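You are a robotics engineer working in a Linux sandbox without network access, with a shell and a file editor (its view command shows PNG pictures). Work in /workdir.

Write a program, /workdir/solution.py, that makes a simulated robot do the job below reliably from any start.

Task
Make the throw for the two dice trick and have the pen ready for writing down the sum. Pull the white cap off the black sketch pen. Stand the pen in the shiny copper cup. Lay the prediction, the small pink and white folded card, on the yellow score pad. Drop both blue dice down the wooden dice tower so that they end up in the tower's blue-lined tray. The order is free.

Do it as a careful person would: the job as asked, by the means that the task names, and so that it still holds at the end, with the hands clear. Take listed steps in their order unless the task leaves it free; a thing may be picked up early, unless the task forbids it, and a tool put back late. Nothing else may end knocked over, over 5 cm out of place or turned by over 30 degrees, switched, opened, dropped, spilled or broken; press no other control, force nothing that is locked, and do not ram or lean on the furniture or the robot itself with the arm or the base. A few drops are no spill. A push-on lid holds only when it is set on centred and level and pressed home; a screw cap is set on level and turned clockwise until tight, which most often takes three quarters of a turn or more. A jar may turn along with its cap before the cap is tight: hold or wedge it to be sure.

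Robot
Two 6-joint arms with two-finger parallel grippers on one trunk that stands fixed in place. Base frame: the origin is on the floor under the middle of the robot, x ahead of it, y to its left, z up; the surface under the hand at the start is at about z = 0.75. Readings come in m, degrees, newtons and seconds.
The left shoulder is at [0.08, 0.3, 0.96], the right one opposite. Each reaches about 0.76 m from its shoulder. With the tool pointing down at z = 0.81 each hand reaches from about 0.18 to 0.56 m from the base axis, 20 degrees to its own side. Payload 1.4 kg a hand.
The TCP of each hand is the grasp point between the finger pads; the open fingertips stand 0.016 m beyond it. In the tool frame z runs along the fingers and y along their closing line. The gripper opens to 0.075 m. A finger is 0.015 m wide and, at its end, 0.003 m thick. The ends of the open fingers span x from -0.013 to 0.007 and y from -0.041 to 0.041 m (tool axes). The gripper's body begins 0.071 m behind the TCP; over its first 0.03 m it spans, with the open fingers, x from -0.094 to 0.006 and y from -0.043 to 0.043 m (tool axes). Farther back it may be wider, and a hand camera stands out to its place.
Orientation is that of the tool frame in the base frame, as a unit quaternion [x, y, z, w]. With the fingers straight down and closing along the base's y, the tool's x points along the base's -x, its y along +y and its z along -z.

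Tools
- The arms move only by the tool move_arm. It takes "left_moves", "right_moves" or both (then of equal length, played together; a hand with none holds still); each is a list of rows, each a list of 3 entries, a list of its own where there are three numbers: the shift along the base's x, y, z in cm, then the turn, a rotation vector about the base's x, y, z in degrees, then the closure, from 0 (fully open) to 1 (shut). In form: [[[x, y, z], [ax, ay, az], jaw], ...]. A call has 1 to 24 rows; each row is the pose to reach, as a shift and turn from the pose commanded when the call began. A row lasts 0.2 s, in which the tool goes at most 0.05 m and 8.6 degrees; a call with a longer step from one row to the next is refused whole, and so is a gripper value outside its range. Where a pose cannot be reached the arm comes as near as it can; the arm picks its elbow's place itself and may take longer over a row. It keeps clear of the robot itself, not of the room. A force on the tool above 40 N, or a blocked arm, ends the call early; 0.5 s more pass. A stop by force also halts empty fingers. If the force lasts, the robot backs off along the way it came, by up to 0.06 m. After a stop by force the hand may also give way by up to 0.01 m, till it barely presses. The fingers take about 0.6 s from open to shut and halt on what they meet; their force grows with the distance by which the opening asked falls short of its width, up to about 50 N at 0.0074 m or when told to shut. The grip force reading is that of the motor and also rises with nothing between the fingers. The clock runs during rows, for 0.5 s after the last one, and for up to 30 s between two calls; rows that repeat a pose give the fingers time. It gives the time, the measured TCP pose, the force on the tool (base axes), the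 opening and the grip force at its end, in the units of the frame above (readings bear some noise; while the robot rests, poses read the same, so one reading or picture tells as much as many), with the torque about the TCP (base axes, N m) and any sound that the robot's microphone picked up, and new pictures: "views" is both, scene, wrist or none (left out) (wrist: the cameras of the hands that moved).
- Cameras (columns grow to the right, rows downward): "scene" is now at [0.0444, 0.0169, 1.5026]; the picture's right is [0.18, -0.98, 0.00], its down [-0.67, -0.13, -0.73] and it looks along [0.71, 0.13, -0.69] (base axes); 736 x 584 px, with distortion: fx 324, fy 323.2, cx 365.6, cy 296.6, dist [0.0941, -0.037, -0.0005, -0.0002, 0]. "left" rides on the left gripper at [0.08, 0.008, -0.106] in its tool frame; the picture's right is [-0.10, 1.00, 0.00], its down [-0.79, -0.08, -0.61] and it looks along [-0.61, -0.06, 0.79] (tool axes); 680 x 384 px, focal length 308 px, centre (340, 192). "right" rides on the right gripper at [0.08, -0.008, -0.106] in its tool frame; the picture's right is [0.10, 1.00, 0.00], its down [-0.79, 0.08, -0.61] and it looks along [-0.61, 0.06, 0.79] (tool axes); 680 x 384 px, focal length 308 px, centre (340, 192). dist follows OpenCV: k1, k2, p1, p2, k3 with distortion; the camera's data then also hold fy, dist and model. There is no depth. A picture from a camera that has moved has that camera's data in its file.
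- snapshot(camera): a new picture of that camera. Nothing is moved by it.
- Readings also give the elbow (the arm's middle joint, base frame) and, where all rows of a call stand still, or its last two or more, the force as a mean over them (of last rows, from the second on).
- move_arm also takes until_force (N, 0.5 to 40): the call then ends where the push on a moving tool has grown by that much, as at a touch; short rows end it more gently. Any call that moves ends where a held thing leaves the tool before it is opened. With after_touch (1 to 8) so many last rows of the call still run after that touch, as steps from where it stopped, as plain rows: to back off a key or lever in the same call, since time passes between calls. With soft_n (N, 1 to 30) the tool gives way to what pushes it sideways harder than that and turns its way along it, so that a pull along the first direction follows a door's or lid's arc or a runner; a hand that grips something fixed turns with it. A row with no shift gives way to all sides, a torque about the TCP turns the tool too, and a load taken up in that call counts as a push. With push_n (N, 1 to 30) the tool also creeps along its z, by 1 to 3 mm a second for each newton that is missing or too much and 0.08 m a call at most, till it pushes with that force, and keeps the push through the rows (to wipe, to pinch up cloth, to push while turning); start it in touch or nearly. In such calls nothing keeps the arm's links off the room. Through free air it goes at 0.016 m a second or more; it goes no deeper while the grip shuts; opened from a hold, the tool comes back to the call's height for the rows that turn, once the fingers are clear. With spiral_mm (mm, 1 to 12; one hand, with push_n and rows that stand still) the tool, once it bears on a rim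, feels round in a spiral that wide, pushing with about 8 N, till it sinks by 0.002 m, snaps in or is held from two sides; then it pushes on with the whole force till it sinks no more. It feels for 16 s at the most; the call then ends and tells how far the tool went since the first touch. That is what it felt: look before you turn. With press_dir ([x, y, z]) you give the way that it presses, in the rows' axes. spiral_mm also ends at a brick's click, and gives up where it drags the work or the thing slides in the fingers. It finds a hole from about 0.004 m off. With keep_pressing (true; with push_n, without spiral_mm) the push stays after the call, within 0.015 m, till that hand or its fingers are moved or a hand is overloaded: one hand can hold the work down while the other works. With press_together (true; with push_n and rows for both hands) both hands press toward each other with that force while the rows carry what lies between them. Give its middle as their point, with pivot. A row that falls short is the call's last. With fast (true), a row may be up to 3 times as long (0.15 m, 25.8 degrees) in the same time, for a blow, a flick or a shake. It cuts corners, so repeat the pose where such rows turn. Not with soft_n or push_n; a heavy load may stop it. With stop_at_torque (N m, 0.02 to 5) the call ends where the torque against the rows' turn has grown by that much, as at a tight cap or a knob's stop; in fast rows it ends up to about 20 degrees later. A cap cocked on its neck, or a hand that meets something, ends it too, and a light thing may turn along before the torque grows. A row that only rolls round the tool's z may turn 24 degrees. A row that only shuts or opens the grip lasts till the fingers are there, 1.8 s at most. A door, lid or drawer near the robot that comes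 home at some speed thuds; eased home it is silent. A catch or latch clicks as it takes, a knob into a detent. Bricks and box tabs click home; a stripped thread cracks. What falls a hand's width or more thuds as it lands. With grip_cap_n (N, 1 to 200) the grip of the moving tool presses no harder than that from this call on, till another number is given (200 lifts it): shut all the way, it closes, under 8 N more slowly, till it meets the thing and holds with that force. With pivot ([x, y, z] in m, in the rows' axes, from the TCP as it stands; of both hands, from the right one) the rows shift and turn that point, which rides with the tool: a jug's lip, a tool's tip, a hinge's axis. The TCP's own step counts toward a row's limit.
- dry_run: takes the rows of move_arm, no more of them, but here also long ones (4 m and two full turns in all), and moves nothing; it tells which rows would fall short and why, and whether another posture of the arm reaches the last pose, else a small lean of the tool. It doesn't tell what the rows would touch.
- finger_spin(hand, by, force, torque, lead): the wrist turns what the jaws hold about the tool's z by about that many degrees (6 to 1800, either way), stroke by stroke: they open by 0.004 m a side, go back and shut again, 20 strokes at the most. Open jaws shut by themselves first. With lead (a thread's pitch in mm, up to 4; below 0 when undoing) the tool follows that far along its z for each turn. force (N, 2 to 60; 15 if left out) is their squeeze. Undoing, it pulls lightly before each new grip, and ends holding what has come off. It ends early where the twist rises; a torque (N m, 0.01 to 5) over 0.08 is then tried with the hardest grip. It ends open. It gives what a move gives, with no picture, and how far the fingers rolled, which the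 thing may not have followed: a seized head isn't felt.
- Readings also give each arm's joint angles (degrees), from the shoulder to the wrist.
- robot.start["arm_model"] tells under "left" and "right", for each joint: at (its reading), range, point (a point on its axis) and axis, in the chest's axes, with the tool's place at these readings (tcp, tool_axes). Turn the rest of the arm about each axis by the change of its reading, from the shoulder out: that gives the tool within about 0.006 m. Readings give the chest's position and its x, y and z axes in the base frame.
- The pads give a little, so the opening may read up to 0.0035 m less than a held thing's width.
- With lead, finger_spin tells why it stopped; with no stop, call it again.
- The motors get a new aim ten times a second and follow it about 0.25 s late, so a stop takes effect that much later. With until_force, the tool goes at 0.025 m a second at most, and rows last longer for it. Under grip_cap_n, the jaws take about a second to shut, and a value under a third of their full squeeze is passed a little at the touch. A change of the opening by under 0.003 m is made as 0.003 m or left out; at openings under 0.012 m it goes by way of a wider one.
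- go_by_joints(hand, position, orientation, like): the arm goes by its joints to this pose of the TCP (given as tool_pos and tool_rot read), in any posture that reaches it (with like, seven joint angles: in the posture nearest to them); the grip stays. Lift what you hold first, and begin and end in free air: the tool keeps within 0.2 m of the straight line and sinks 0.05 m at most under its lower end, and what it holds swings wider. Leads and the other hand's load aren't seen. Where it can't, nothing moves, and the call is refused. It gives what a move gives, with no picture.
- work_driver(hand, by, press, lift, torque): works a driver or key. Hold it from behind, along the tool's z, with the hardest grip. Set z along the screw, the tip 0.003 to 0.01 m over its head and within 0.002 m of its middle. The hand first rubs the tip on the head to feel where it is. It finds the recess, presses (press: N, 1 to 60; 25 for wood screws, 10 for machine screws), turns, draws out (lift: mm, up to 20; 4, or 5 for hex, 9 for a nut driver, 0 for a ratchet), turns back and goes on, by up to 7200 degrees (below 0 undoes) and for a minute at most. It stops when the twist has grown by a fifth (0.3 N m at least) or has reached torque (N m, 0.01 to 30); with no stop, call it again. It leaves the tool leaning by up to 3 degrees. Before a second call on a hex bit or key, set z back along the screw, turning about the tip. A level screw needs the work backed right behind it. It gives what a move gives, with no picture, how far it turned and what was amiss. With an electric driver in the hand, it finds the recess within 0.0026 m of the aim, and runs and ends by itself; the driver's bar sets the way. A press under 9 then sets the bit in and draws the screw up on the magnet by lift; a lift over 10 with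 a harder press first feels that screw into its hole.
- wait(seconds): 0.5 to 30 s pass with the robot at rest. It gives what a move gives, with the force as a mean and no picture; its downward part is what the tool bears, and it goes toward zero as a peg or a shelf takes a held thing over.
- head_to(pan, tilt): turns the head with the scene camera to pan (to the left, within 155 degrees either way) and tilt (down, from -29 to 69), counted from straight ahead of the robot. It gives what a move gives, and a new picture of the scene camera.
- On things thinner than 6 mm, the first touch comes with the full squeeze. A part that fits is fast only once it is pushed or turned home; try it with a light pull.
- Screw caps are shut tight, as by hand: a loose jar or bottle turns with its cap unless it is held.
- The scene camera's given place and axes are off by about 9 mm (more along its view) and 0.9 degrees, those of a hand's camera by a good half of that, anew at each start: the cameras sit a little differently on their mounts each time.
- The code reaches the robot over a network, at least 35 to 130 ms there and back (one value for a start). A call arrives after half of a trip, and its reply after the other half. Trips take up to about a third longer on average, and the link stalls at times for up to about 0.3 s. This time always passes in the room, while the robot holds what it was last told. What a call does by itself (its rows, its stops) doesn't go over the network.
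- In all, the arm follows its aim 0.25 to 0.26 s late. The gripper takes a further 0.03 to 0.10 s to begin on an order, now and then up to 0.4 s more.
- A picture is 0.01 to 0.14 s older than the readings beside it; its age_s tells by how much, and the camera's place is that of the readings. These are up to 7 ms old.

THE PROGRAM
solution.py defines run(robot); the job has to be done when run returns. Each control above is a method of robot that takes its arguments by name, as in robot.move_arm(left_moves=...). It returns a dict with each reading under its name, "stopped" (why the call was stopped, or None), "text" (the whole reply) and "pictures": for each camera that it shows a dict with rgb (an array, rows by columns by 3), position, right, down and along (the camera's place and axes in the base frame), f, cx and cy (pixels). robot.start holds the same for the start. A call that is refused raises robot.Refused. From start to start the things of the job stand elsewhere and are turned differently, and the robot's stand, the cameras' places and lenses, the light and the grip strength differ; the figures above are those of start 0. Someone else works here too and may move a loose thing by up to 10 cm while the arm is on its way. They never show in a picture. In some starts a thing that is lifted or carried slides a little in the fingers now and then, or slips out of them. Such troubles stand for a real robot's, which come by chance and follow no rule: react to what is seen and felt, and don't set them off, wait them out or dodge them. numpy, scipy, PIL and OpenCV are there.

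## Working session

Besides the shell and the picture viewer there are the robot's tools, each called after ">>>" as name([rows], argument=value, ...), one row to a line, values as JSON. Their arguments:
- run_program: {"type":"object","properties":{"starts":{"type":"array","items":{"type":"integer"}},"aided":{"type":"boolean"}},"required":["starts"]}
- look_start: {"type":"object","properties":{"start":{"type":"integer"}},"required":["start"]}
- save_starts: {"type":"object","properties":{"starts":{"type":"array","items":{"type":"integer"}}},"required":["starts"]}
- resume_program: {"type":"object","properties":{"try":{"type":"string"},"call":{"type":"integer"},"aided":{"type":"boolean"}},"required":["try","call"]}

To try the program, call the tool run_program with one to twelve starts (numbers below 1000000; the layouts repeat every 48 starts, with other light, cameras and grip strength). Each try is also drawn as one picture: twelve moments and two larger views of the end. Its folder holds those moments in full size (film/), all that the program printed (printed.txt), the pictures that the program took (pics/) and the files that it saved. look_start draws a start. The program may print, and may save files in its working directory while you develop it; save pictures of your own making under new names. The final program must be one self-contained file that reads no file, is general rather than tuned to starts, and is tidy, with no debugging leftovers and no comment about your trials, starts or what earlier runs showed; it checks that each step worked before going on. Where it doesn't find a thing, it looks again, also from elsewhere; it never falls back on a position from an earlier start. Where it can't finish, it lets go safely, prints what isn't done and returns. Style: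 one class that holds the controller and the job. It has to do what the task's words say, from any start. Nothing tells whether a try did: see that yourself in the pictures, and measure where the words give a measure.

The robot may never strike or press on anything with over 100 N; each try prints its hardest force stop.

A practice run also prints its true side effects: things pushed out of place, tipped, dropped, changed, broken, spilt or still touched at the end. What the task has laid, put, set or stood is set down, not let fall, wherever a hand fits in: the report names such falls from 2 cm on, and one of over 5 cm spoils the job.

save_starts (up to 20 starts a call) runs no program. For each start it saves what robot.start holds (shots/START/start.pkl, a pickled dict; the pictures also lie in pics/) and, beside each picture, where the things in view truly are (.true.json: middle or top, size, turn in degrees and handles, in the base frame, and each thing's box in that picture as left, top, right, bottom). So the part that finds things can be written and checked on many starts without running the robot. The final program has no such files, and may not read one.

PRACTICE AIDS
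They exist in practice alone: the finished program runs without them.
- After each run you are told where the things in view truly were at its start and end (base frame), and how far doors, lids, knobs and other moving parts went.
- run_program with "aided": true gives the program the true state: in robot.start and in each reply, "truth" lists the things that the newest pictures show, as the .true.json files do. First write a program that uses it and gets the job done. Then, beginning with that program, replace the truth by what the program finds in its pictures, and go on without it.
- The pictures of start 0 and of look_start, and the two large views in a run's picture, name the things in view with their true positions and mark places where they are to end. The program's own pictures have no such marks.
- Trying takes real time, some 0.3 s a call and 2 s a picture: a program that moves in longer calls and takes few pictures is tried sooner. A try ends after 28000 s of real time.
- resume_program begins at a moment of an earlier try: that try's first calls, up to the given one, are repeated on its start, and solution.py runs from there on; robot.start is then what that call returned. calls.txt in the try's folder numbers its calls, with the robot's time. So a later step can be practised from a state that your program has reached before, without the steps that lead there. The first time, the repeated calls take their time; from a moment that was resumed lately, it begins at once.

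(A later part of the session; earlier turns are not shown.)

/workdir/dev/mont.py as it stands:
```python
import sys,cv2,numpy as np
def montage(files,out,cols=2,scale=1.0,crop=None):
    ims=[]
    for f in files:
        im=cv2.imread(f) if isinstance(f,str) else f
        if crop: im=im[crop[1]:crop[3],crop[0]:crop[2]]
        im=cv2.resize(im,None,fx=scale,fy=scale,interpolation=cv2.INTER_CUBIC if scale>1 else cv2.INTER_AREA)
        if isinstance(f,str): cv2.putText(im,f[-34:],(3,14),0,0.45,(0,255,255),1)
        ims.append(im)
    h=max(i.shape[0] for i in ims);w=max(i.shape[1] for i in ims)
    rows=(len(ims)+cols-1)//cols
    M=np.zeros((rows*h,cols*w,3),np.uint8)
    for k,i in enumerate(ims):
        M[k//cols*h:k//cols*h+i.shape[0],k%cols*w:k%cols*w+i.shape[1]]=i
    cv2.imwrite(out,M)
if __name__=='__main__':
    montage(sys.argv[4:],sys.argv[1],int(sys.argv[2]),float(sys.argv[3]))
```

View /workdir/view/a.png

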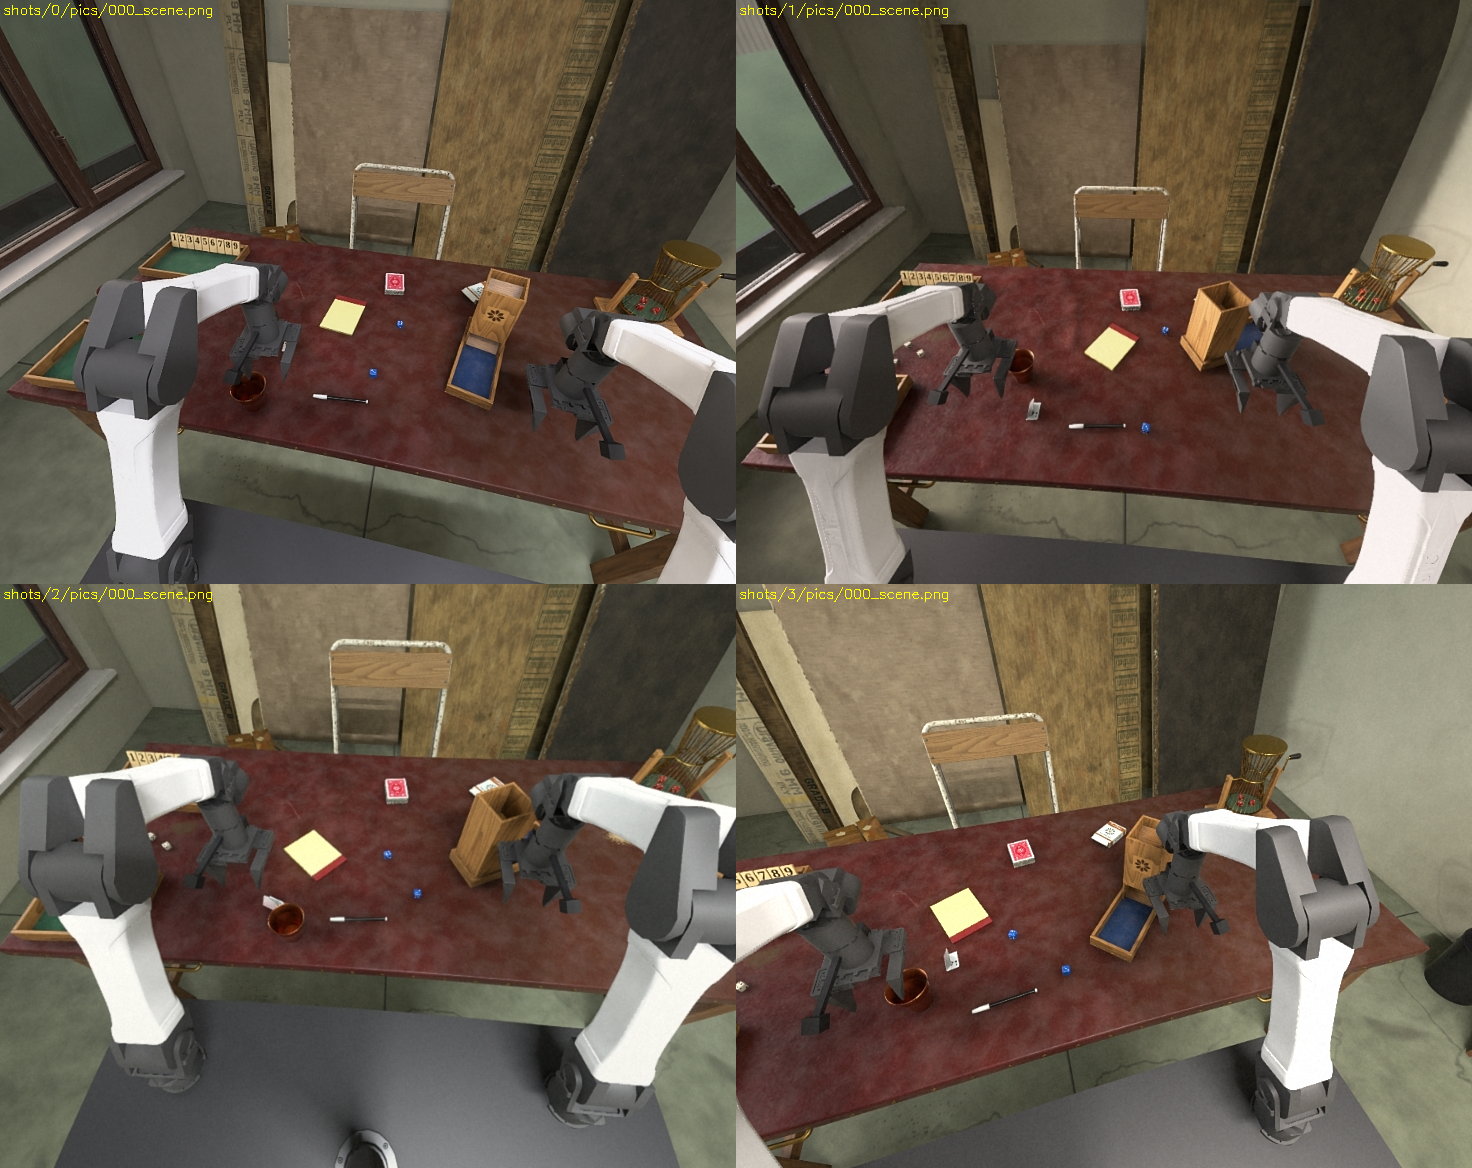

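View /workdir/view/b.png

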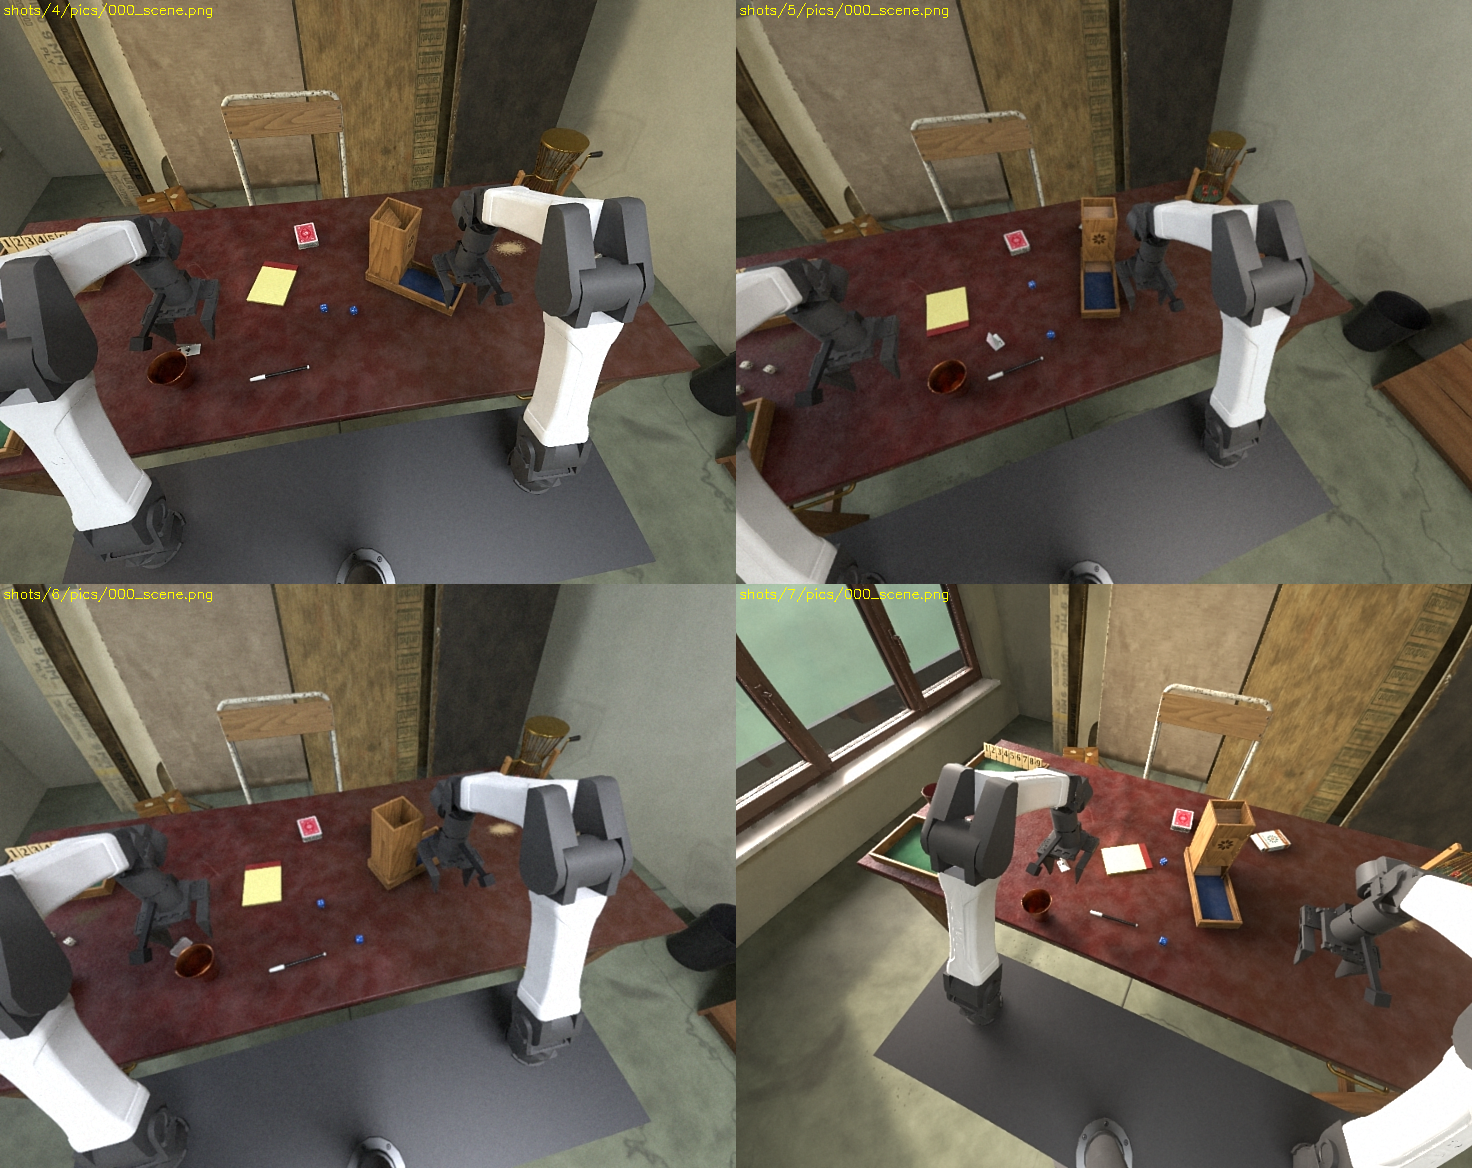

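```bash
cd /workdir; python3 dev/mont.py view/a.png 2 1 shots/{1,2,3,4,5,7,11,12}/pics/000_left.png;python3 dev/mont.py view/b.png 2 1 shots/{1,3,4,9,11,12}/pics/000_right.png
```

```text
(no output)
```

View /workdir/view/a.png

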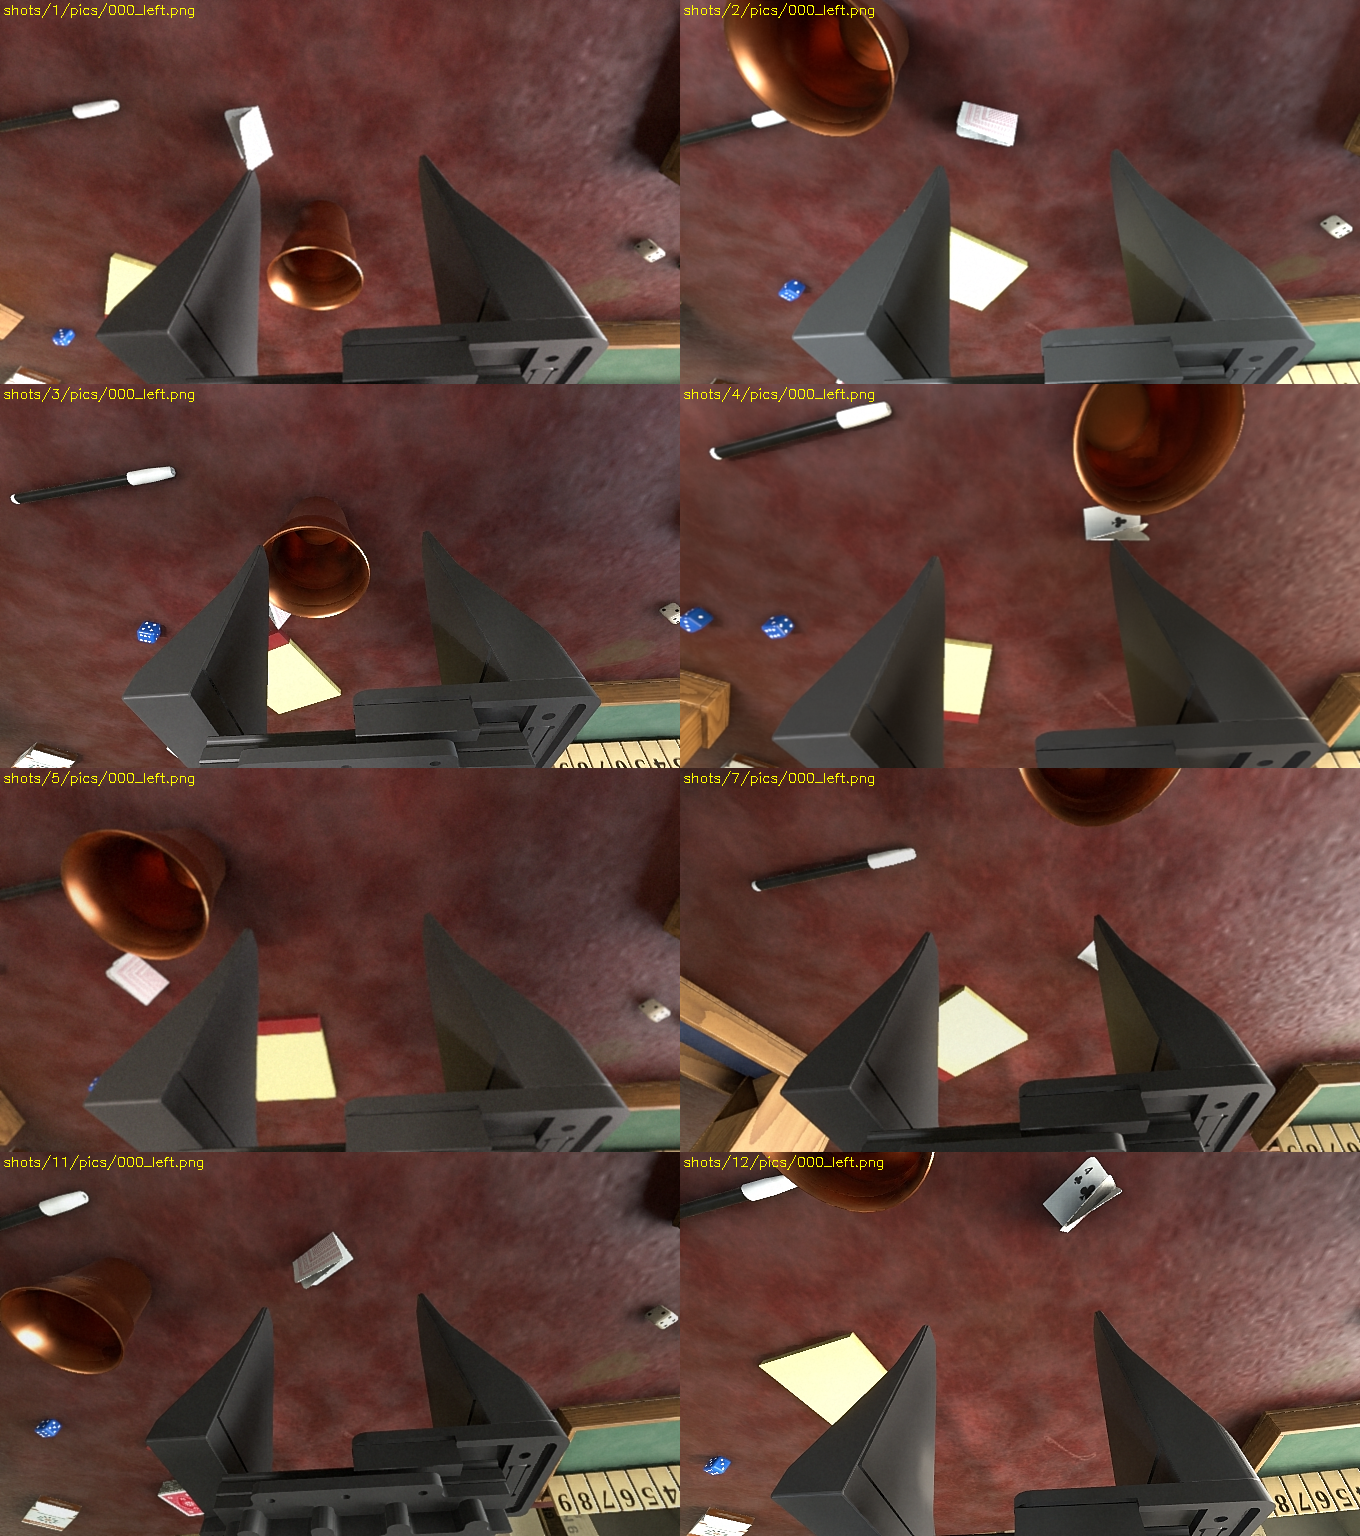

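View /workdir/view/b.png

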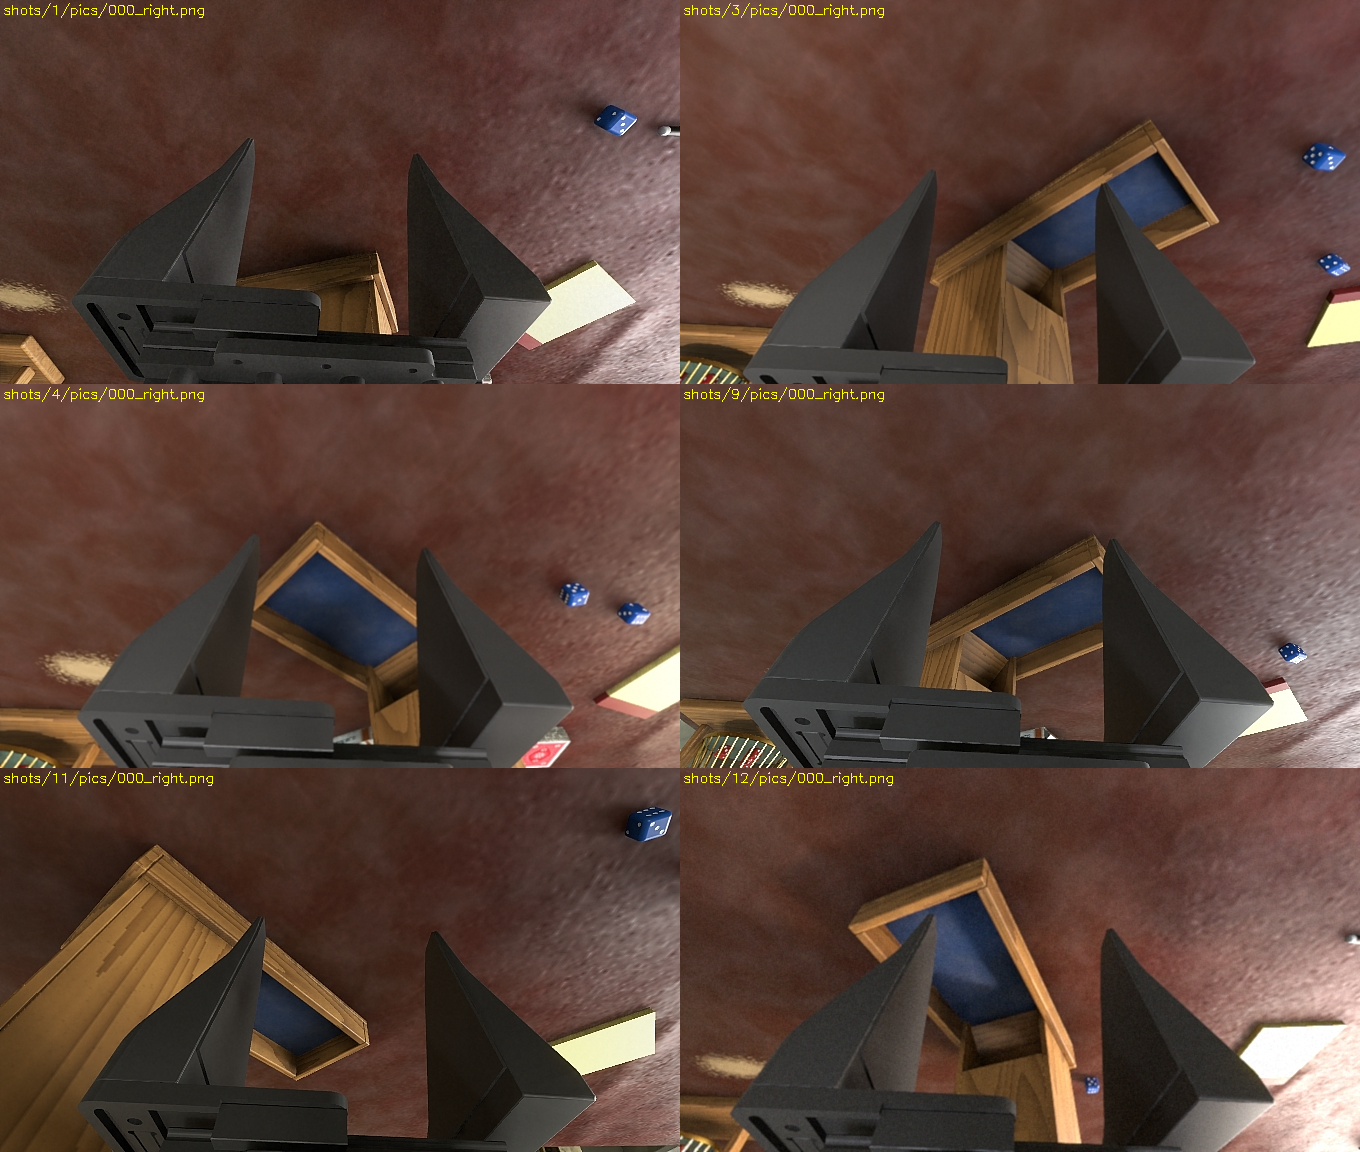

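```bash
cd /workdir; cat > dev/camerr.py <<'E'
import json,pickle,os,numpy as np,cv2
from scipy.spatial.transform import Rotation as Rot
np.set_printoptions(precision=4,suppress=True,linewidth=200)
def proj(p,P):
    R=np.array([p['right'],p['down'],p['along']]);q=R@(np.array(P)-p['position']);x,y=q[0]/q[2],q[1]/q[2]
    if 'dist' in p:
        k=p['dist'];r2=x*x+y*y;g=1+k[0]*r2+k[1]*r2*r2+k[4]*r2**3
        x,y=x*g+2*k[2]*x*y+k[3]*(r2+2*x*x),y*g+k[2]*(r2+2*y*y)+2*k[3]*x*y
    return np.array([p['f']*x+p['cx'],p.get('fy',p['f'])*y+p['cy']])
for s in range(20):
    d=pickle.load(open(f'shots/{s}/start.pkl','rb'))
    print('==',s)
    for c in ['left','right']:
        p=d['pictures'][c];R=Rot.from_quat(d[c+'_tool_rot']).as_matrix()
        print(c,R.T@(p['position']-d[c+'_tool_pos']),R.T@p['along'],R.T@p['right'],[k for k in p if k not in('position','right','down','along','f','cx','cy','age_s','rgb')])
    for c in ['scene','left','right']:
        p=d['pictures'][c];o=[]
        for t in json.load(open(f'shots/{s}/pics/000_{c}.true.json'))['things']:
            if t['name'] in('blue die','pen cap','white die') and 'box' in t:
                b=t['box'];u=np.array([(b[0]+b[2])/2,(b[1]+b[3])/2]);o.append('%s %s'%(u,(u-proj(p,t['centre'])).round(1)))
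        print('   ',c,' | '.join(o))
E
python3 dev/camerr.py
```

```text
== 0
left [ 0.0795  0.0085 -0.1062] [-0.6099 -0.059   0.7903] [-0.0954  0.9954  0.0007] []
right [ 0.0789 -0.0078 -0.1066] [-0.6099  0.0622  0.7901] [ 0.1001  0.995  -0.001 ] []
    scene [373.5 373.5] [-2.5  0.3] | [399.5 324.5] [-3.3  1. ] | [320. 397.] [-2.6 -0.3]
    left [134.  217.5] [ -9.7 -14. ] | [148.  321.5] [-25.3  -4.9] | [232.5 137.5] [ 4.2 -7. ]
    right [674.5 239. ] [ 2.  -5.8]
== 1
left [ 0.0794  0.0074 -0.1062] [-0.6083 -0.0603  0.7914] [-0.0967  0.9953  0.0016] []
right [ 0.0814 -0.0087 -0.1056] [-0.6094  0.059   0.7908] [ 0.0956  0.9954 -0.0005] []
    scene [410.5 428.5] [1.8 1.9] | [429.5 331. ] [-0.5 -1. ] | [340.5 426.5] [-0.4  3.3] | [185. 353.] [-6.2  4.1] | [161. 362.] [-5.5  4.8] | [172.5 345.5] [-6.5  5.2]
    left [ 63.5 336.5] [7.3 4.9] | [ 96. 109.] [12.2  8.8] | [649.  250.5] [20. 18.]
    right [615.5 120.5] [-12.6   8.6]
== 2
left [ 0.0794  0.0077 -0.1062] [-0.6091 -0.0584  0.7909] [-0.0971  0.9953 -0.0014] []
right [ 0.0801 -0.0081 -0.1066] [-0.6087  0.0608  0.7911] [ 0.0989  0.9951 -0.0004] []
    scene [418.  309.5] [ 3.8 -5.1] | [388.  270.5] [ 4.2 -5. ] | [337. 335.] [ 3.1 -6.6] | [167. 262.] [ 7.3 -6.8] | [152.5 253. ] [ 8.9 -6.4]
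    left [112. 290.] [13.6 17.2] | [ 89. 119.] [ 0.4 21.4] | [656.  226.5] [24.2 -6.7]
    right [555. 181.] [  8.3 -10.8] | [570.5 272. ] [12.8 -4.9]
== 3
left [ 0.0795  0.0076 -0.1061] [-0.6088 -0.0623  0.7909] [-0.099   0.9951  0.002 ] []
right [ 0.0801 -0.0079 -0.1065] [-0.6083  0.0582  0.7916] [0.098  0.9951 0.0022] []
    scene [330.5 386. ] [0.2 3. ] | [277.  350.5] [0.4 3.5] | [244.5 425. ] [-0.2  3.3] | [  5. 403.] [2.1 4.7]
    left [148.5 248. ] [-5.8 -4.3] | [151.  92.] [-2.5 -4.5] | [669.5 229.5] [-19.7  -1. ]
    right [644. 157.] [9.5 1.1] | [653.5 264.5] [ 7.8 -0.2]
== 4
left [ 0.0795  0.0076 -0.1064] [-0.6098 -0.0586  0.7904] [-0.0972  0.9953 -0.0012] []
right [ 0.0793 -0.0081 -0.1064] [-0.6079  0.0589  0.7918] [0.098  0.9952 0.0013] []
    scene [354.  310.5] [-0.7 -4. ] | [323.5 308. ] [-1.3 -4. ] | [258.  377.5] [ 0.9 -5.9]
    left [ 16.5 235.5] [13.6 20.2] | [ 98. 243.] [ 8.1 19.7] | [184.  31.] [ 5.2 19.4]
    right [574. 211.] [-6.6  4.4] | [633.5 229.5] [-7.8  3.1]
== 5
left [ 0.0792  0.0078 -0.1063] [-0.6086 -0.0594  0.7913] [-0.098   0.9952 -0.0006] []
right [ 0.0791 -0.0079 -0.1064] [-0.6096  0.0589  0.7905] [ 0.0955  0.9954 -0.0006] []
    scene [315. 335.] [-9.  -1.2] | [296. 285.] [-8.6 -1.7] | [259.5 376. ] [-11.5  -1.5] | [ 34.5 369.5] [-19.2  -4.2] | [  2.5 389.5] [-20.8  -4.8] | [ 10. 365.] [-20.8  -5.1]
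    left [ 94.5 316. ] [-8.1 11.4] | [654.  242.5] [21.7 14.4]
    right [602. 151.] [  8.8 -31.4]
== 6
left [ 0.0798  0.0072 -0.1064] [-0.6099 -0.061   0.7901] [-0.0969  0.9952  0.002 ] []
right [ 0.0801 -0.0078 -0.1064] [-0.6094  0.0592  0.7906] [0.0978 0.9952 0.0009] []
    scene [359.5 355.5] [ 3.5 -4.6] | [321.  319.5] [ 2.2 -4.1] | [276.5 384.5] [ 3.  -3.2] | [ 70.  357.5] [0.  0.5]
    left [ 65. 206.] [-12.8 -11.6] | [110.5  11. ] [ -5.  -15.9]
    right [660.5  85. ] [-2.1  8.8] | [645.5 229. ] [ 4.7 12.8]
== 7
left [ 0.0794  0.0071 -0.1061] [-0.6093 -0.0582  0.7907] [-0.0965  0.9954 -0.0012] []
right [ 0.0801 -0.0085 -0.1066] [-0.6099  0.0599  0.7902] [0.098  0.9951 0.0003] []
    scene [427.5 357.5] [0.1 3.1] | [428.  277.5] [-0.4  3.6] | [360.5 330. ] [0.5 3.4]
    left [211.5  90. ] [-5.1  0.8]
    right [581.  306.5] [-18.8   0.7]
== 8
left [ 0.0795  0.0074 -0.1067] [-0.6072 -0.0588  0.7924] [-0.0974  0.9953 -0.0006] []
right [ 0.0802 -0.008  -0.1066] [-0.6073  0.059   0.7923] [0.0968 0.9953 0.0001] []
    scene [373. 329.] [-4.5  2.5] | [342.5 318.5] [-4.2  2.2] | [288.  377.5] [-4.   1.4] | [114. 331.] [-2.6  1.2]
    left [ 71.5 270. ] [-26.7  13.9] | [134.5  98.5] [-19.3   5.4] | [662.5 231.5] [-25.5   3.3]
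    right [530.5 231. ] [-2.7  5.2] | [584.5 267.5] [-4.3  6.6]
== 9
left [ 0.079   0.0074 -0.1064] [-0.6086 -0.0613  0.7911] [-0.0997  0.9949  0.0004] []
right [ 0.0799 -0.0089 -0.1066] [-0.6084  0.0596  0.7913] [ 0.0955  0.9954 -0.0016] []
    scene [264. 325.] [-0.3  0.9] | [310.5 303. ] [-0.4  0.5] | [244.5 378. ] [0.9 1.1]
    left [199. 163.] [ 4.2 -7. ] | [114. 202.] [  5.7 -11.8] | [197.5  11.5] [ 9.7 -3.2]
    right [612.5 269.5] [  0.7 -13.2]
== 10
left [ 0.0792  0.0077 -0.1066] [-0.6081 -0.0606  0.7915] [-0.098   0.9952  0.0009] []
right [ 0.0799 -0.0086 -0.1066] [-0.6073  0.0599  0.7922] [ 0.0973  0.9952 -0.0006] []
    scene [401.5 394.5] [5.7 1.9] | [372. 316.] [5.1 1.2] | [315. 414.] [5.2 0.7] | [159. 342.] [10.7 -0.6]
    left [120.5  27.5] [5.6 1.1]
    right [611.5 112. ] [-15.4  -7.7] | [543. 292.] [-11.2 -13. ]
== 11
left [ 0.0754  0.0079 -0.1008] [-0.6098 -0.0585  0.7904] [-0.0972  0.9953 -0.0013] []
right [ 0.0789 -0.0075 -0.1065] [-0.6093  0.062   0.7905] [ 0.0988  0.9951 -0.002 ] []
    scene [352. 337.] [0.5 3.1] | [348.5 269. ] [0.7 0.9] | [284.5 364. ] [-1.1  3. ] | [ 71.  346.5] [-4.2  2.2] | [ 41.5 365.5] [-4.8  2.4] | [ 47.5 342. ] [-5.5  2.5]
    left [ 48.5 276. ] [53.4 -2.7] | [63.5 51.5] [33.2 24.4] | [661. 165.] [  6.8 -31.6]
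    right [648.5  56.5] [ -0.5 -13.9]
== 12
left [ 0.0792  0.0073 -0.1062] [-0.6089 -0.0589  0.791 ] [-0.096   0.9954  0.0003] []
right [ 0.0799 -0.0083 -0.1066] [-0.6093  0.0587  0.7907] [0.0976 0.9952 0.0014] []
    scene [381.  296.5] [ 3.2 12.5] | [368.5 236.5] [ 3.4 12.7] | [261.  366.5] [ 2.4 12.5] | [ 15.5 325. ] [ 2.5 12. ]
    left [ 37.  313.5] [5.2 7.4] | [89. 36.] [-25.1   8.9]
    right [411.5 317. ] [-19.9 -12.6]
== 13
left [ 0.0798  0.0081 -0.1063] [-0.6085 -0.0608  0.7912] [-0.0989  0.9951  0.0003] []
right [ 0.0788 -0.0074 -0.1065] [-0.608   0.0607  0.7915] [ 0.0981  0.9951 -0.001 ] []
    scene [371.5 305.5] [-4.2  4.7] | [378.5 266. ] [-3.2  3.5] | [307.5 358.5] [-5.9  5.9] | [132.5 311. ] [-9.8  4.6] | [105.5 322.5] [-10.7   4.8]
    left [ 67.5 290.5] [18.9  5. ] | [117.  350.5] [19.7  0.7] | [135.5 167. ] [11.4  7.3] | [630.5 252. ] [ 17.8 -10.2]
    right 
== 14
left [ 0.0794  0.0079 -0.1066] [-0.6077 -0.0587  0.7919] [-0.0979  0.9952 -0.0015] []
right [ 0.079  -0.0082 -0.1067] [-0.6083  0.0602  0.7914] [ 0.0964  0.9953 -0.0017] []
    scene [364.  308.5] [-1.   0.8] | [406.5 284. ] [-1.   0.1] | [295.  333.5] [-1.2  0.4]
    left [108.  199.5] [15.8 11.1] | [ 74.  258.5] [21.3  7.9] | [217. 101.] [ 2.4 13.4]
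    right [669.  204.5] [-33.7   5.8] | [545. 248.] [-15.9   0.7]
== 15
left [ 0.0806  0.0078 -0.1057] [-0.6088 -0.0601  0.791 ] [-0.0969  0.9952  0.0008] []
right [ 0.0788 -0.0073 -0.1063] [-0.6072  0.0605  0.7923] [ 0.098   0.9952 -0.0009] []
    scene [350.  317.5] [ 2.8 -6. ] | [350.5 278.5] [ 2.  -6.1] | [286.5 343. ] [ 2.6 -5.9]
    left [ 65.  122.5] [ 6.2 -6.3] | [133.  218.5] [ 0.1 -3.8] | [192.5  15.5] [10.4  0.6]
    right [671. 233.] [-7.8 -1.9]
== 16
left [ 0.0798  0.0084 -0.106 ] [-0.6108 -0.061   0.7894] [-0.0989  0.9951  0.0004] []
right [ 0.0788 -0.0083 -0.1064] [-0.6101  0.0617  0.7899] [ 0.0987  0.9951 -0.0014] []
    scene [340. 294.] [4.3 4.8] | [366.5 253.5] [4.2 4.8] | [289. 339.] [4.1 5.2]
    left [136.  243.5] [ 2.3 13.8] | [212.   94.5] [3.8 9.6]
    right [636.5 258.5] [-22.8  18.1]
== 17
left [ 0.0795  0.0079 -0.106 ] [-0.6094 -0.061   0.7905] [-0.0975  0.9952  0.0016] []
right [ 0.0791 -0.0082 -0.1066] [-0.6076  0.0585  0.7921] [0.0973 0.9953 0.0012] []
    scene [396.5 347. ] [4.  0.4] | [353.5 278.5] [4.1 1.2] | [266.  386.5] [ 5.5 -0.5] | [ 39.  342.5] [11.3  0.5]
    left [ 84. 313.] [-0.6  5.1] | [153.  101.5] [4.8 6.7] | [670.5 228.5] [-12.1   4.4]
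    right [500.  168.5] [-20.6  18.4]
== 18
left [ 0.0793  0.0077 -0.1065] [-0.6108 -0.0597  0.7896] [-0.0989  0.9951 -0.0014] []
right [ 0.0795 -0.0088 -0.1065] [-0.6107  0.0595  0.7896] [ 0.0964  0.9954 -0.0006] []
    scene [385. 376.] [0.5 2.6] | [401.  320.5] [1.2 2.3] | [328.5 392. ] [0.5 2.9]
    left [ 61.  213.5] [ 1.  -1.2] | [169. 152.] [-8.1  2.2] | [666.  268.5] [9.2 5.4]
    right [639.5 183.5] [ 17.7 -36.4]
== 19
left [ 0.0791  0.0079 -0.1063] [-0.6082 -0.06    0.7914] [-0.0983  0.9951 -0.0002] []
right [ 0.0794 -0.0088 -0.1064] [-0.6087  0.0607  0.7911] [ 0.0971  0.9953 -0.0017] []
    scene [307. 343.] [3.7 0.3] | [323.  314.5] [3.9 0.1] | [267.5 383.5] [ 4.4 -0. ]
    left [114.5 153. ] [0.8 2.4] | [111.5 228. ] [-6.4  3.7] | [188.  21.] [12.4 11.6]
    right [674.5 246.5] [-21.2   6.7] | [602. 289.] [-7.8  5.1]
```

```bash
cd /workdir; cat > dev/kin.py <<'E'
import numpy as np
from scipy.spatial.transform import Rotation as Rot
L1,L2,L3,BEND=0.264,0.2522,0.074,np.radians(13.76)
WT=np.array([0.044,0,0.1663])
LIM=np.array([[-148,173],[-88,118],[2,175],[-88,88],[2,178],[-118,118]],float)
def rx(a): c,s=np.cos(a),np.sin(a); return np.array([[1,0,0],[0,c,-s],[0,s,c]])
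def ry(a): c,s=np.cos(a),np.sin(a); return np.array([[c,0,s],[0,1,0],[-s,0,c]])
def rz(a): c,s=np.cos(a),np.sin(a); return np.array([[c,-s,0],[s,c,0],[0,0,1]])
def fk(hand,q,full=False):
    sg=1 if hand=='left' else -1
    q=np.radians(q)
    b=np.array([0.06,0.3*sg,0.96]);R=rz(-sg*q[0]);s=b+R@[0.02,0,0]
    e=s+R@ry(q[1])@[0,0,L1];w=e+R@ry(q[1]+q[2]-BEND)@[0,0,L2]
    R=R@ry(q[1]+q[2]+q[3]);W=w+R@[0,0,L3]
    R=R@rx(-sg*(q[4]-np.pi/2))@rz(-sg*q[5])
    if full: return W+R@WT,R,s,e,w,W
    return W+R@WT,R
def ik(hand,p,R):
    sg=1 if hand=='left' else -1
    W=p-R@WT-np.array([0.06,0.3*sg,0.96]);az=np.arctan2(W[1],W[0])
    M=rz(-az)@R;z=M[:,2]
    pitch=np.arctan2(z[0],z[2])%(2*np.pi);side=-np.arcsin(np.clip(z[1],-1,1))
    N=(ry(pitch)@rx(side)).T@M;roll=np.arctan2(N[1,0],N[0,0])
    r=np.hypot(W[0],W[1])-0.02-L3*np.sin(pitch);h=W[2]-L3*np.cos(pitch)
    d=np.hypot(r,h)
    c=np.clip((d*d-L1*L1-L2*L2)/(2*L1*L2),-1,1);el=np.arccos(c)
    sh=np.arctan2(r,h)-np.arctan2(L2*np.sin(el),L1+L2*np.cos(el))
    q=np.degrees([-sg*az,sh,el+BEND,pitch-sh-el-BEND,np.pi/2-sg*side,-sg*roll])
    return q,L1+L2-d
def tool(az,tilt=0,lean=0):
    """closing axis level; camera trails; az = heading of the fingers' tilt"""
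    return rz(np.radians(az))@rx(np.radians(lean))@ry(np.pi-np.radians(tilt))
if __name__=='__main__':
    import pickle
    np.set_printoptions(precision=4,suppress=True)
    for s in (0,9,12):
        d=pickle.load(open(f'shots/{s}/start.pkl','rb'))
        for h in('left','right'):
            q=np.delete(d['arm_model'][h]['at'],2);p,R=fk(h,q)
            print(p-d[h+'_tool_pos'],np.degrees((Rot.from_matrix(R)*Rot.from_quat(d[h+'_tool_rot']).inv()).as_rotvec()),ik(h,p,R)[0]-q)
    for h in('left','right'):
        q=np.array([20,30,80,20,70,40.]);print(ik(h,*fk(h,q)))
    print(tool(0,30))
E
python3 dev/kin.py
cat > dev/exp_base.py <<'E'
import os,sys,time,pickle,json
np.set_printoptions(precision=4,suppress=True,linewidth=200)
class B:
    def __init__(s,robot):
        s.r=robot;s.st=robot.start;s.log=[]
        s.cmd={h:s.pose(h) for h in('left','right')};s.jaw={'left':0,'right':0}
    def pose(s,h): return np.array(s.st[h+'_tool_pos']),Rot.from_quat(s.st[h+'_tool_rot']).as_matrix()
    def go(s,targets,views=None,speed=1,**kw):
        n=1;D={}
        for h,(p,R) in targets.items():
            dp=np.array(p)-s.cmd[h][0];dr=np.degrees(Rot.from_matrix(R@s.cmd[h][1].T).as_rotvec());D[h]=dp,dr
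            n=max(n,int(np.ceil(max(np.linalg.norm(dp)/(0.04*speed),np.linalg.norm(dr)/(8*speed)))))
        n=min(n,23)
        a={h+'_moves':[[list(dp*100*k/n),list(dr*k/n),s.jaw[h]] for k in list(range(1,n+1))+[n]] for h,(dp,dr) in D.items()}
        if views: a['views']=views
        s.st=s.r.move_arm(**a,**kw)
        for h,(p,R) in targets.items(): s.cmd[h]=(np.array(p),R)
        s.log.append(dict(cmd=dict(s.cmd),st=s.st))
        if s.st['stopped']: print('STOP',s.st['stopped'])
        return s.st
    def save(s): pickle.dump(s.log,open('log.pkl','wb'))
E
cat > dev/exp1.py <<'E'
def run(robot):
    b=B(robot)
    print(os.getcwd(),os.path.exists('/workdir/dev/kin.py'),[m for m in dir(robot) if m[0]!='_'])
    b.go({'left':([0.3,0.3,0.95],tool(0,0)),'right':([0.3,-0.3,0.95],tool(0,0))})
    b.go({'left':([0.15,0.55,0.95],tool(70,0)),'right':([0.15,-0.55,0.95],tool(-70,0))})
    print(b.st['text'])
    st=robot.head_to(pan=0,tilt=55);b.log.append(dict(cmd=dict(b.cmd),st=st));print(st['text'])
    b.go({'left':([0.3,0.3,0.95],tool(0,0))})
    for p,R in [([0.45,0.2,0.9],tool(0,-15)),([0.45,0.15,0.86],tool(-20,0)),([0.46,0.1,0.82],tool(-30,0)),([0.5,0.1,0.82],tool(-30,20)),([0.5,0.2,0.86],tool(-90,0)),([0.5,0.2,0.86],tool(0,0)),([0.5,0.2,0.86],tool(60,0)),([0.5,0.2,0.86],tool(0,0)),([0.65,0.1,0.86],tool(-20,40)),([0.45,0.15,0.86],tool(-20,0))]:
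        b.go({'left':(p,R)},views='wrist')
        P,Q=b.pose('left')
        print(p,P-p,np.degrees(Rot.from_matrix(Q@R.T).as_rotvec()),b.st['left_joint angles'],ik('left',P,Q)[0],b.st['left_force'],b.st['time'])
    print(b.st['text']);print(b.st.keys(), b.st.get('truth'))
    st=robot.snapshot(camera='scene');print(st['text'],st.keys())
    print(robot.dry_run(left_moves=[[[30,0,0],[0,0,0],0]]))
    b.save()
E
cat > dev/mk.sh <<'E'
#!/bin/bash
cd /workdir; (sed '/^if __name__/,$d' dev/kin.py; cat dev/exp_base.py; cat "$@") > solution.py
E
chmod +x dev/mk.sh; dev/mk.sh dev/exp1.py
```

```text
[-0.0001  0.0001 -0.    ] [-0.0637  0.0295  0.0346] [-0. -0.  0.  0.  0. -0.]
[-0.0002 -0.0001  0.0002] [ 0.0435 -0.0002  0.0811] [ 0. -0.  0.  0.  0.  0.]
[-0.     -0.      0.0001] [-0.0013  0.0131  0.0287] [-0. -0. -0.  0.  0. -0.]
[-0.0001 -0.     -0.    ] [0.0884 0.0422 0.0627] [-0. -0.  0. -0.  0. -0.]
[ 0.0001 -0.0001  0.    ] [-0.0386 -0.0187  0.093 ] [-0.  0.  0. -0.  0. -0.]
[ 0.     -0.0001  0.0001] [-0.1078 -0.0604  0.014 ] [-0. -0.  0. -0.  0. -0.]
(array([20., 30., 80., 20., 70., 40.]), np.float64(0.08381995232211692))
(array([20., 30., 80., 20., 70., 40.]), np.float64(0.08381995232211692))
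[[-0.866  0.     0.5  ]
 [ 0.     1.     0.   ]
 [-0.5    0.    -0.866]]
```

>>> run_program(starts=[0], aided=true)

```text
start 0: the program ran to its end; ended at 28 s after 16 calls; force stops 0; side effects: none; picture: runs/002_start0/film.png
truly, at the start (base frame, m): black sketch pen middle [0.445, 0.144, 0.755], turned -85.0 degrees; copper cup top [0.396, 0.354, 0.754], turned -2.0 degrees; folded card middle [0.582, 0.338, 0.75], turned 8.0 degrees; score pad middle [0.733, 0.208, 0.754], turned -98.0 degrees; blue die middle [0.531, 0.08, 0.759], turned -82.0 degrees; dice tower middle [0.635, -0.199, 0.865], turned -105.0 degrees; blue die middle [0.721, 0.028, 0.759], turned 0.0 degrees; conjuring cup middle [0.396, 0.354, 0.79], turned -2.0 degrees; pen cap middle [0.44, 0.201, 0.755], turned -85.0 degrees; folded card leaf middle [0.583, 0.331, 0.764], turned to 0.3 degrees (shut -50.0, open 120.0); paper drawer middle [0.529, -0.5, 0.643], slid to 0.0 (shut 0.0, open 0.3); dice drawer middle [0.529, 0.6, 0.643], slid to 0.0 (shut 0.0, open 0.3)
truly, at the end (base frame, m): black sketch pen middle [0.445, 0.144, 0.755], turned -85.0 degrees; copper cup top [0.396, 0.354, 0.754], turned -2.0 degrees; folded card middle [0.582, 0.338, 0.75], turned 8.0 degrees; score pad middle [0.733, 0.208, 0.754], turned -98.0 degrees; blue die middle [0.531, 0.08, 0.759], turned -82.0 degrees; dice tower middle [0.635, -0.199, 0.865], turned -105.0 degrees; blue die middle [0.721, 0.028, 0.759], turned 0.0 degrees; pen cap middle [0.44, 0.201, 0.755], turned -85.0 degrees; conjuring cup middle [0.396, 0.354, 0.79], turned -2.0 degrees; folded card leaf middle [0.583, 0.331, 0.764], turned to 0.3 degrees (shut -50.0, open 120.0)
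truly, parts that move: folded card leaf turns from -50 (shut) to 120 (open) degrees: 0.3 at the start, 0.3 to 0.3 on the way, 0.3 at the end; paper drawer slides from 0 (shut) to 300 (open) mm: 0 at the start, 0 to 0 on the way, 0 at the end; dice drawer slides from 0 (shut) to 300 (open) mm: 0 at the start, 0 to 0 on the way, 0 at the end; card box tongue turns from 0 (shut) to 95 (open) degrees: -7 at the start, -7 to -7 on the way, -7 at the end; card box flap turns from 0 (shut) to 90 (open) degrees: 37 at the start, 37 to 37 on the way, 37 at the end
lt': 0, 'foot_top_z': [0.75, 0.98]}, {'name': 'blue die', 'centre': [0.721, 0.028, 0.759], 'size': [0.018, 0.018, 0.018], 'yaw': 0.0, 'tilt': 0, 'foot_top_z': [0.75, 0.768]}, {'name': 'pen cap', 'centre': [0.44, 0.201, 0.755], 'size': [0.01, 0.01, 0.034], 'yaw': -85.0, 'tilt': 90, 'foot_top_z': [0.75, 0.76]}, {'name': 'conjuring cup', 'centre': [0.396, 0.354, 0.79], 'size': [0.078, 0.076, 0.081], 'yaw': -2.0, 'tilt': 0, 'foot_top_z': [0.75, 0.831]}, {'name': 'folded card leaf', 'centre': [0.583, 0.331, 0.764], 'moves': 'turns', 'axis': [0.99, 0.14, 0.0], 'pivot': [0.562, 0.321, 0.751], 'now': 0.3, 'shut_open': [-50.0, 120.0]}]
taken dict_keys(['stopped', 'text', 'taken', 'truth', 'pictures'])
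{'stopped': None, 'text': 'left hand would fall short: row 1 (row 1: joint 4 at its end (1 is at the shoulder); short by 0.204 m and 0.0 degrees; no clear posture reaches the last pose from here)', 'left hand would fall short': 'row 1 (row 1: joint 4 at its end (1 is at the shoulder); short by 0.204 m and 0.0 degrees; no clear posture reaches the last pose from here)', 'truth': [{'name': 'black sketch pen', 'centre': [0.445, 0.144, 0.755], 'size': [0.008, 0.008, 0.128], 'yaw': -85.0, 'tilt': 90, 'foot_top_z': [0.75, 0.759]}, {'name': 'copper cup', 'top': [0.396, 0.354, 0.754], 'size': [0.033, 0.033], 'yaw': -2.0}, {'name': 'folded card', 'centre': [0.582, 0.338, 0.75], 'size': [0.044, 0.029, 0.001], 'yaw': 8.0, 'tilt': 0, 'foot_top_z': [0.75, 0.751]}, {'name': 'score pad', 'centre': [0.733, 0.208, 0.754], 'size': [0.105, 0.148, 0.008], 'yaw': -98.0, 'tilt': 0, 'foot_top_z': [0.75, 0.758]}, {'name': 'blue die', 'centre': [0.531, 0.08, 0.759], 'size': [0.018, 0.018, 0.018], 'yaw': -82.0, 'tilt': 0, 'foot_top_z': [0.75, 0.768]}, {'name': 'dice tower', 'centre': [0.635, -0.199, 0.865], 'size': [0.112, 0.27, 0.23], 'yaw': -105.0, 'tilt': 0, 'foot_top_z': [0.75, 0.98]}, {'name': 'blue die', 'centre': [0.721, 0.028, 0.759], 'size': [0.018, 0.018, 0.018], 'yaw': 0.0, 'tilt': 0, 'foot_top_z': [0.75, 0.768]}, {'name': 'pen cap', 'centre': [0.44, 0.201, 0.755], 'size': [0.01, 0.01, 0.034], 'yaw': -85.0, 'tilt': 90, 'foot_top_z': [0.75, 0.76]}, {'name': 'conjuring cup', 'centre': [0.396, 0.354, 0.79], 'size': [0.078, 0.076, 0.081], 'yaw': -2.0, 'tilt': 0, 'foot_top_z': [0.75, 0.831]}, {'name': 'folded card leaf', 'centre': [0.583, 0.331, 0.764], 'moves': 'turns', 'axis': [0.99, 0.14, 0.0], 'pivot': [0.562, 0.321, 0.751], 'now': 0.3, 'shut_open': [-50.0, 120.0]}], 'pictures': {}}
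```

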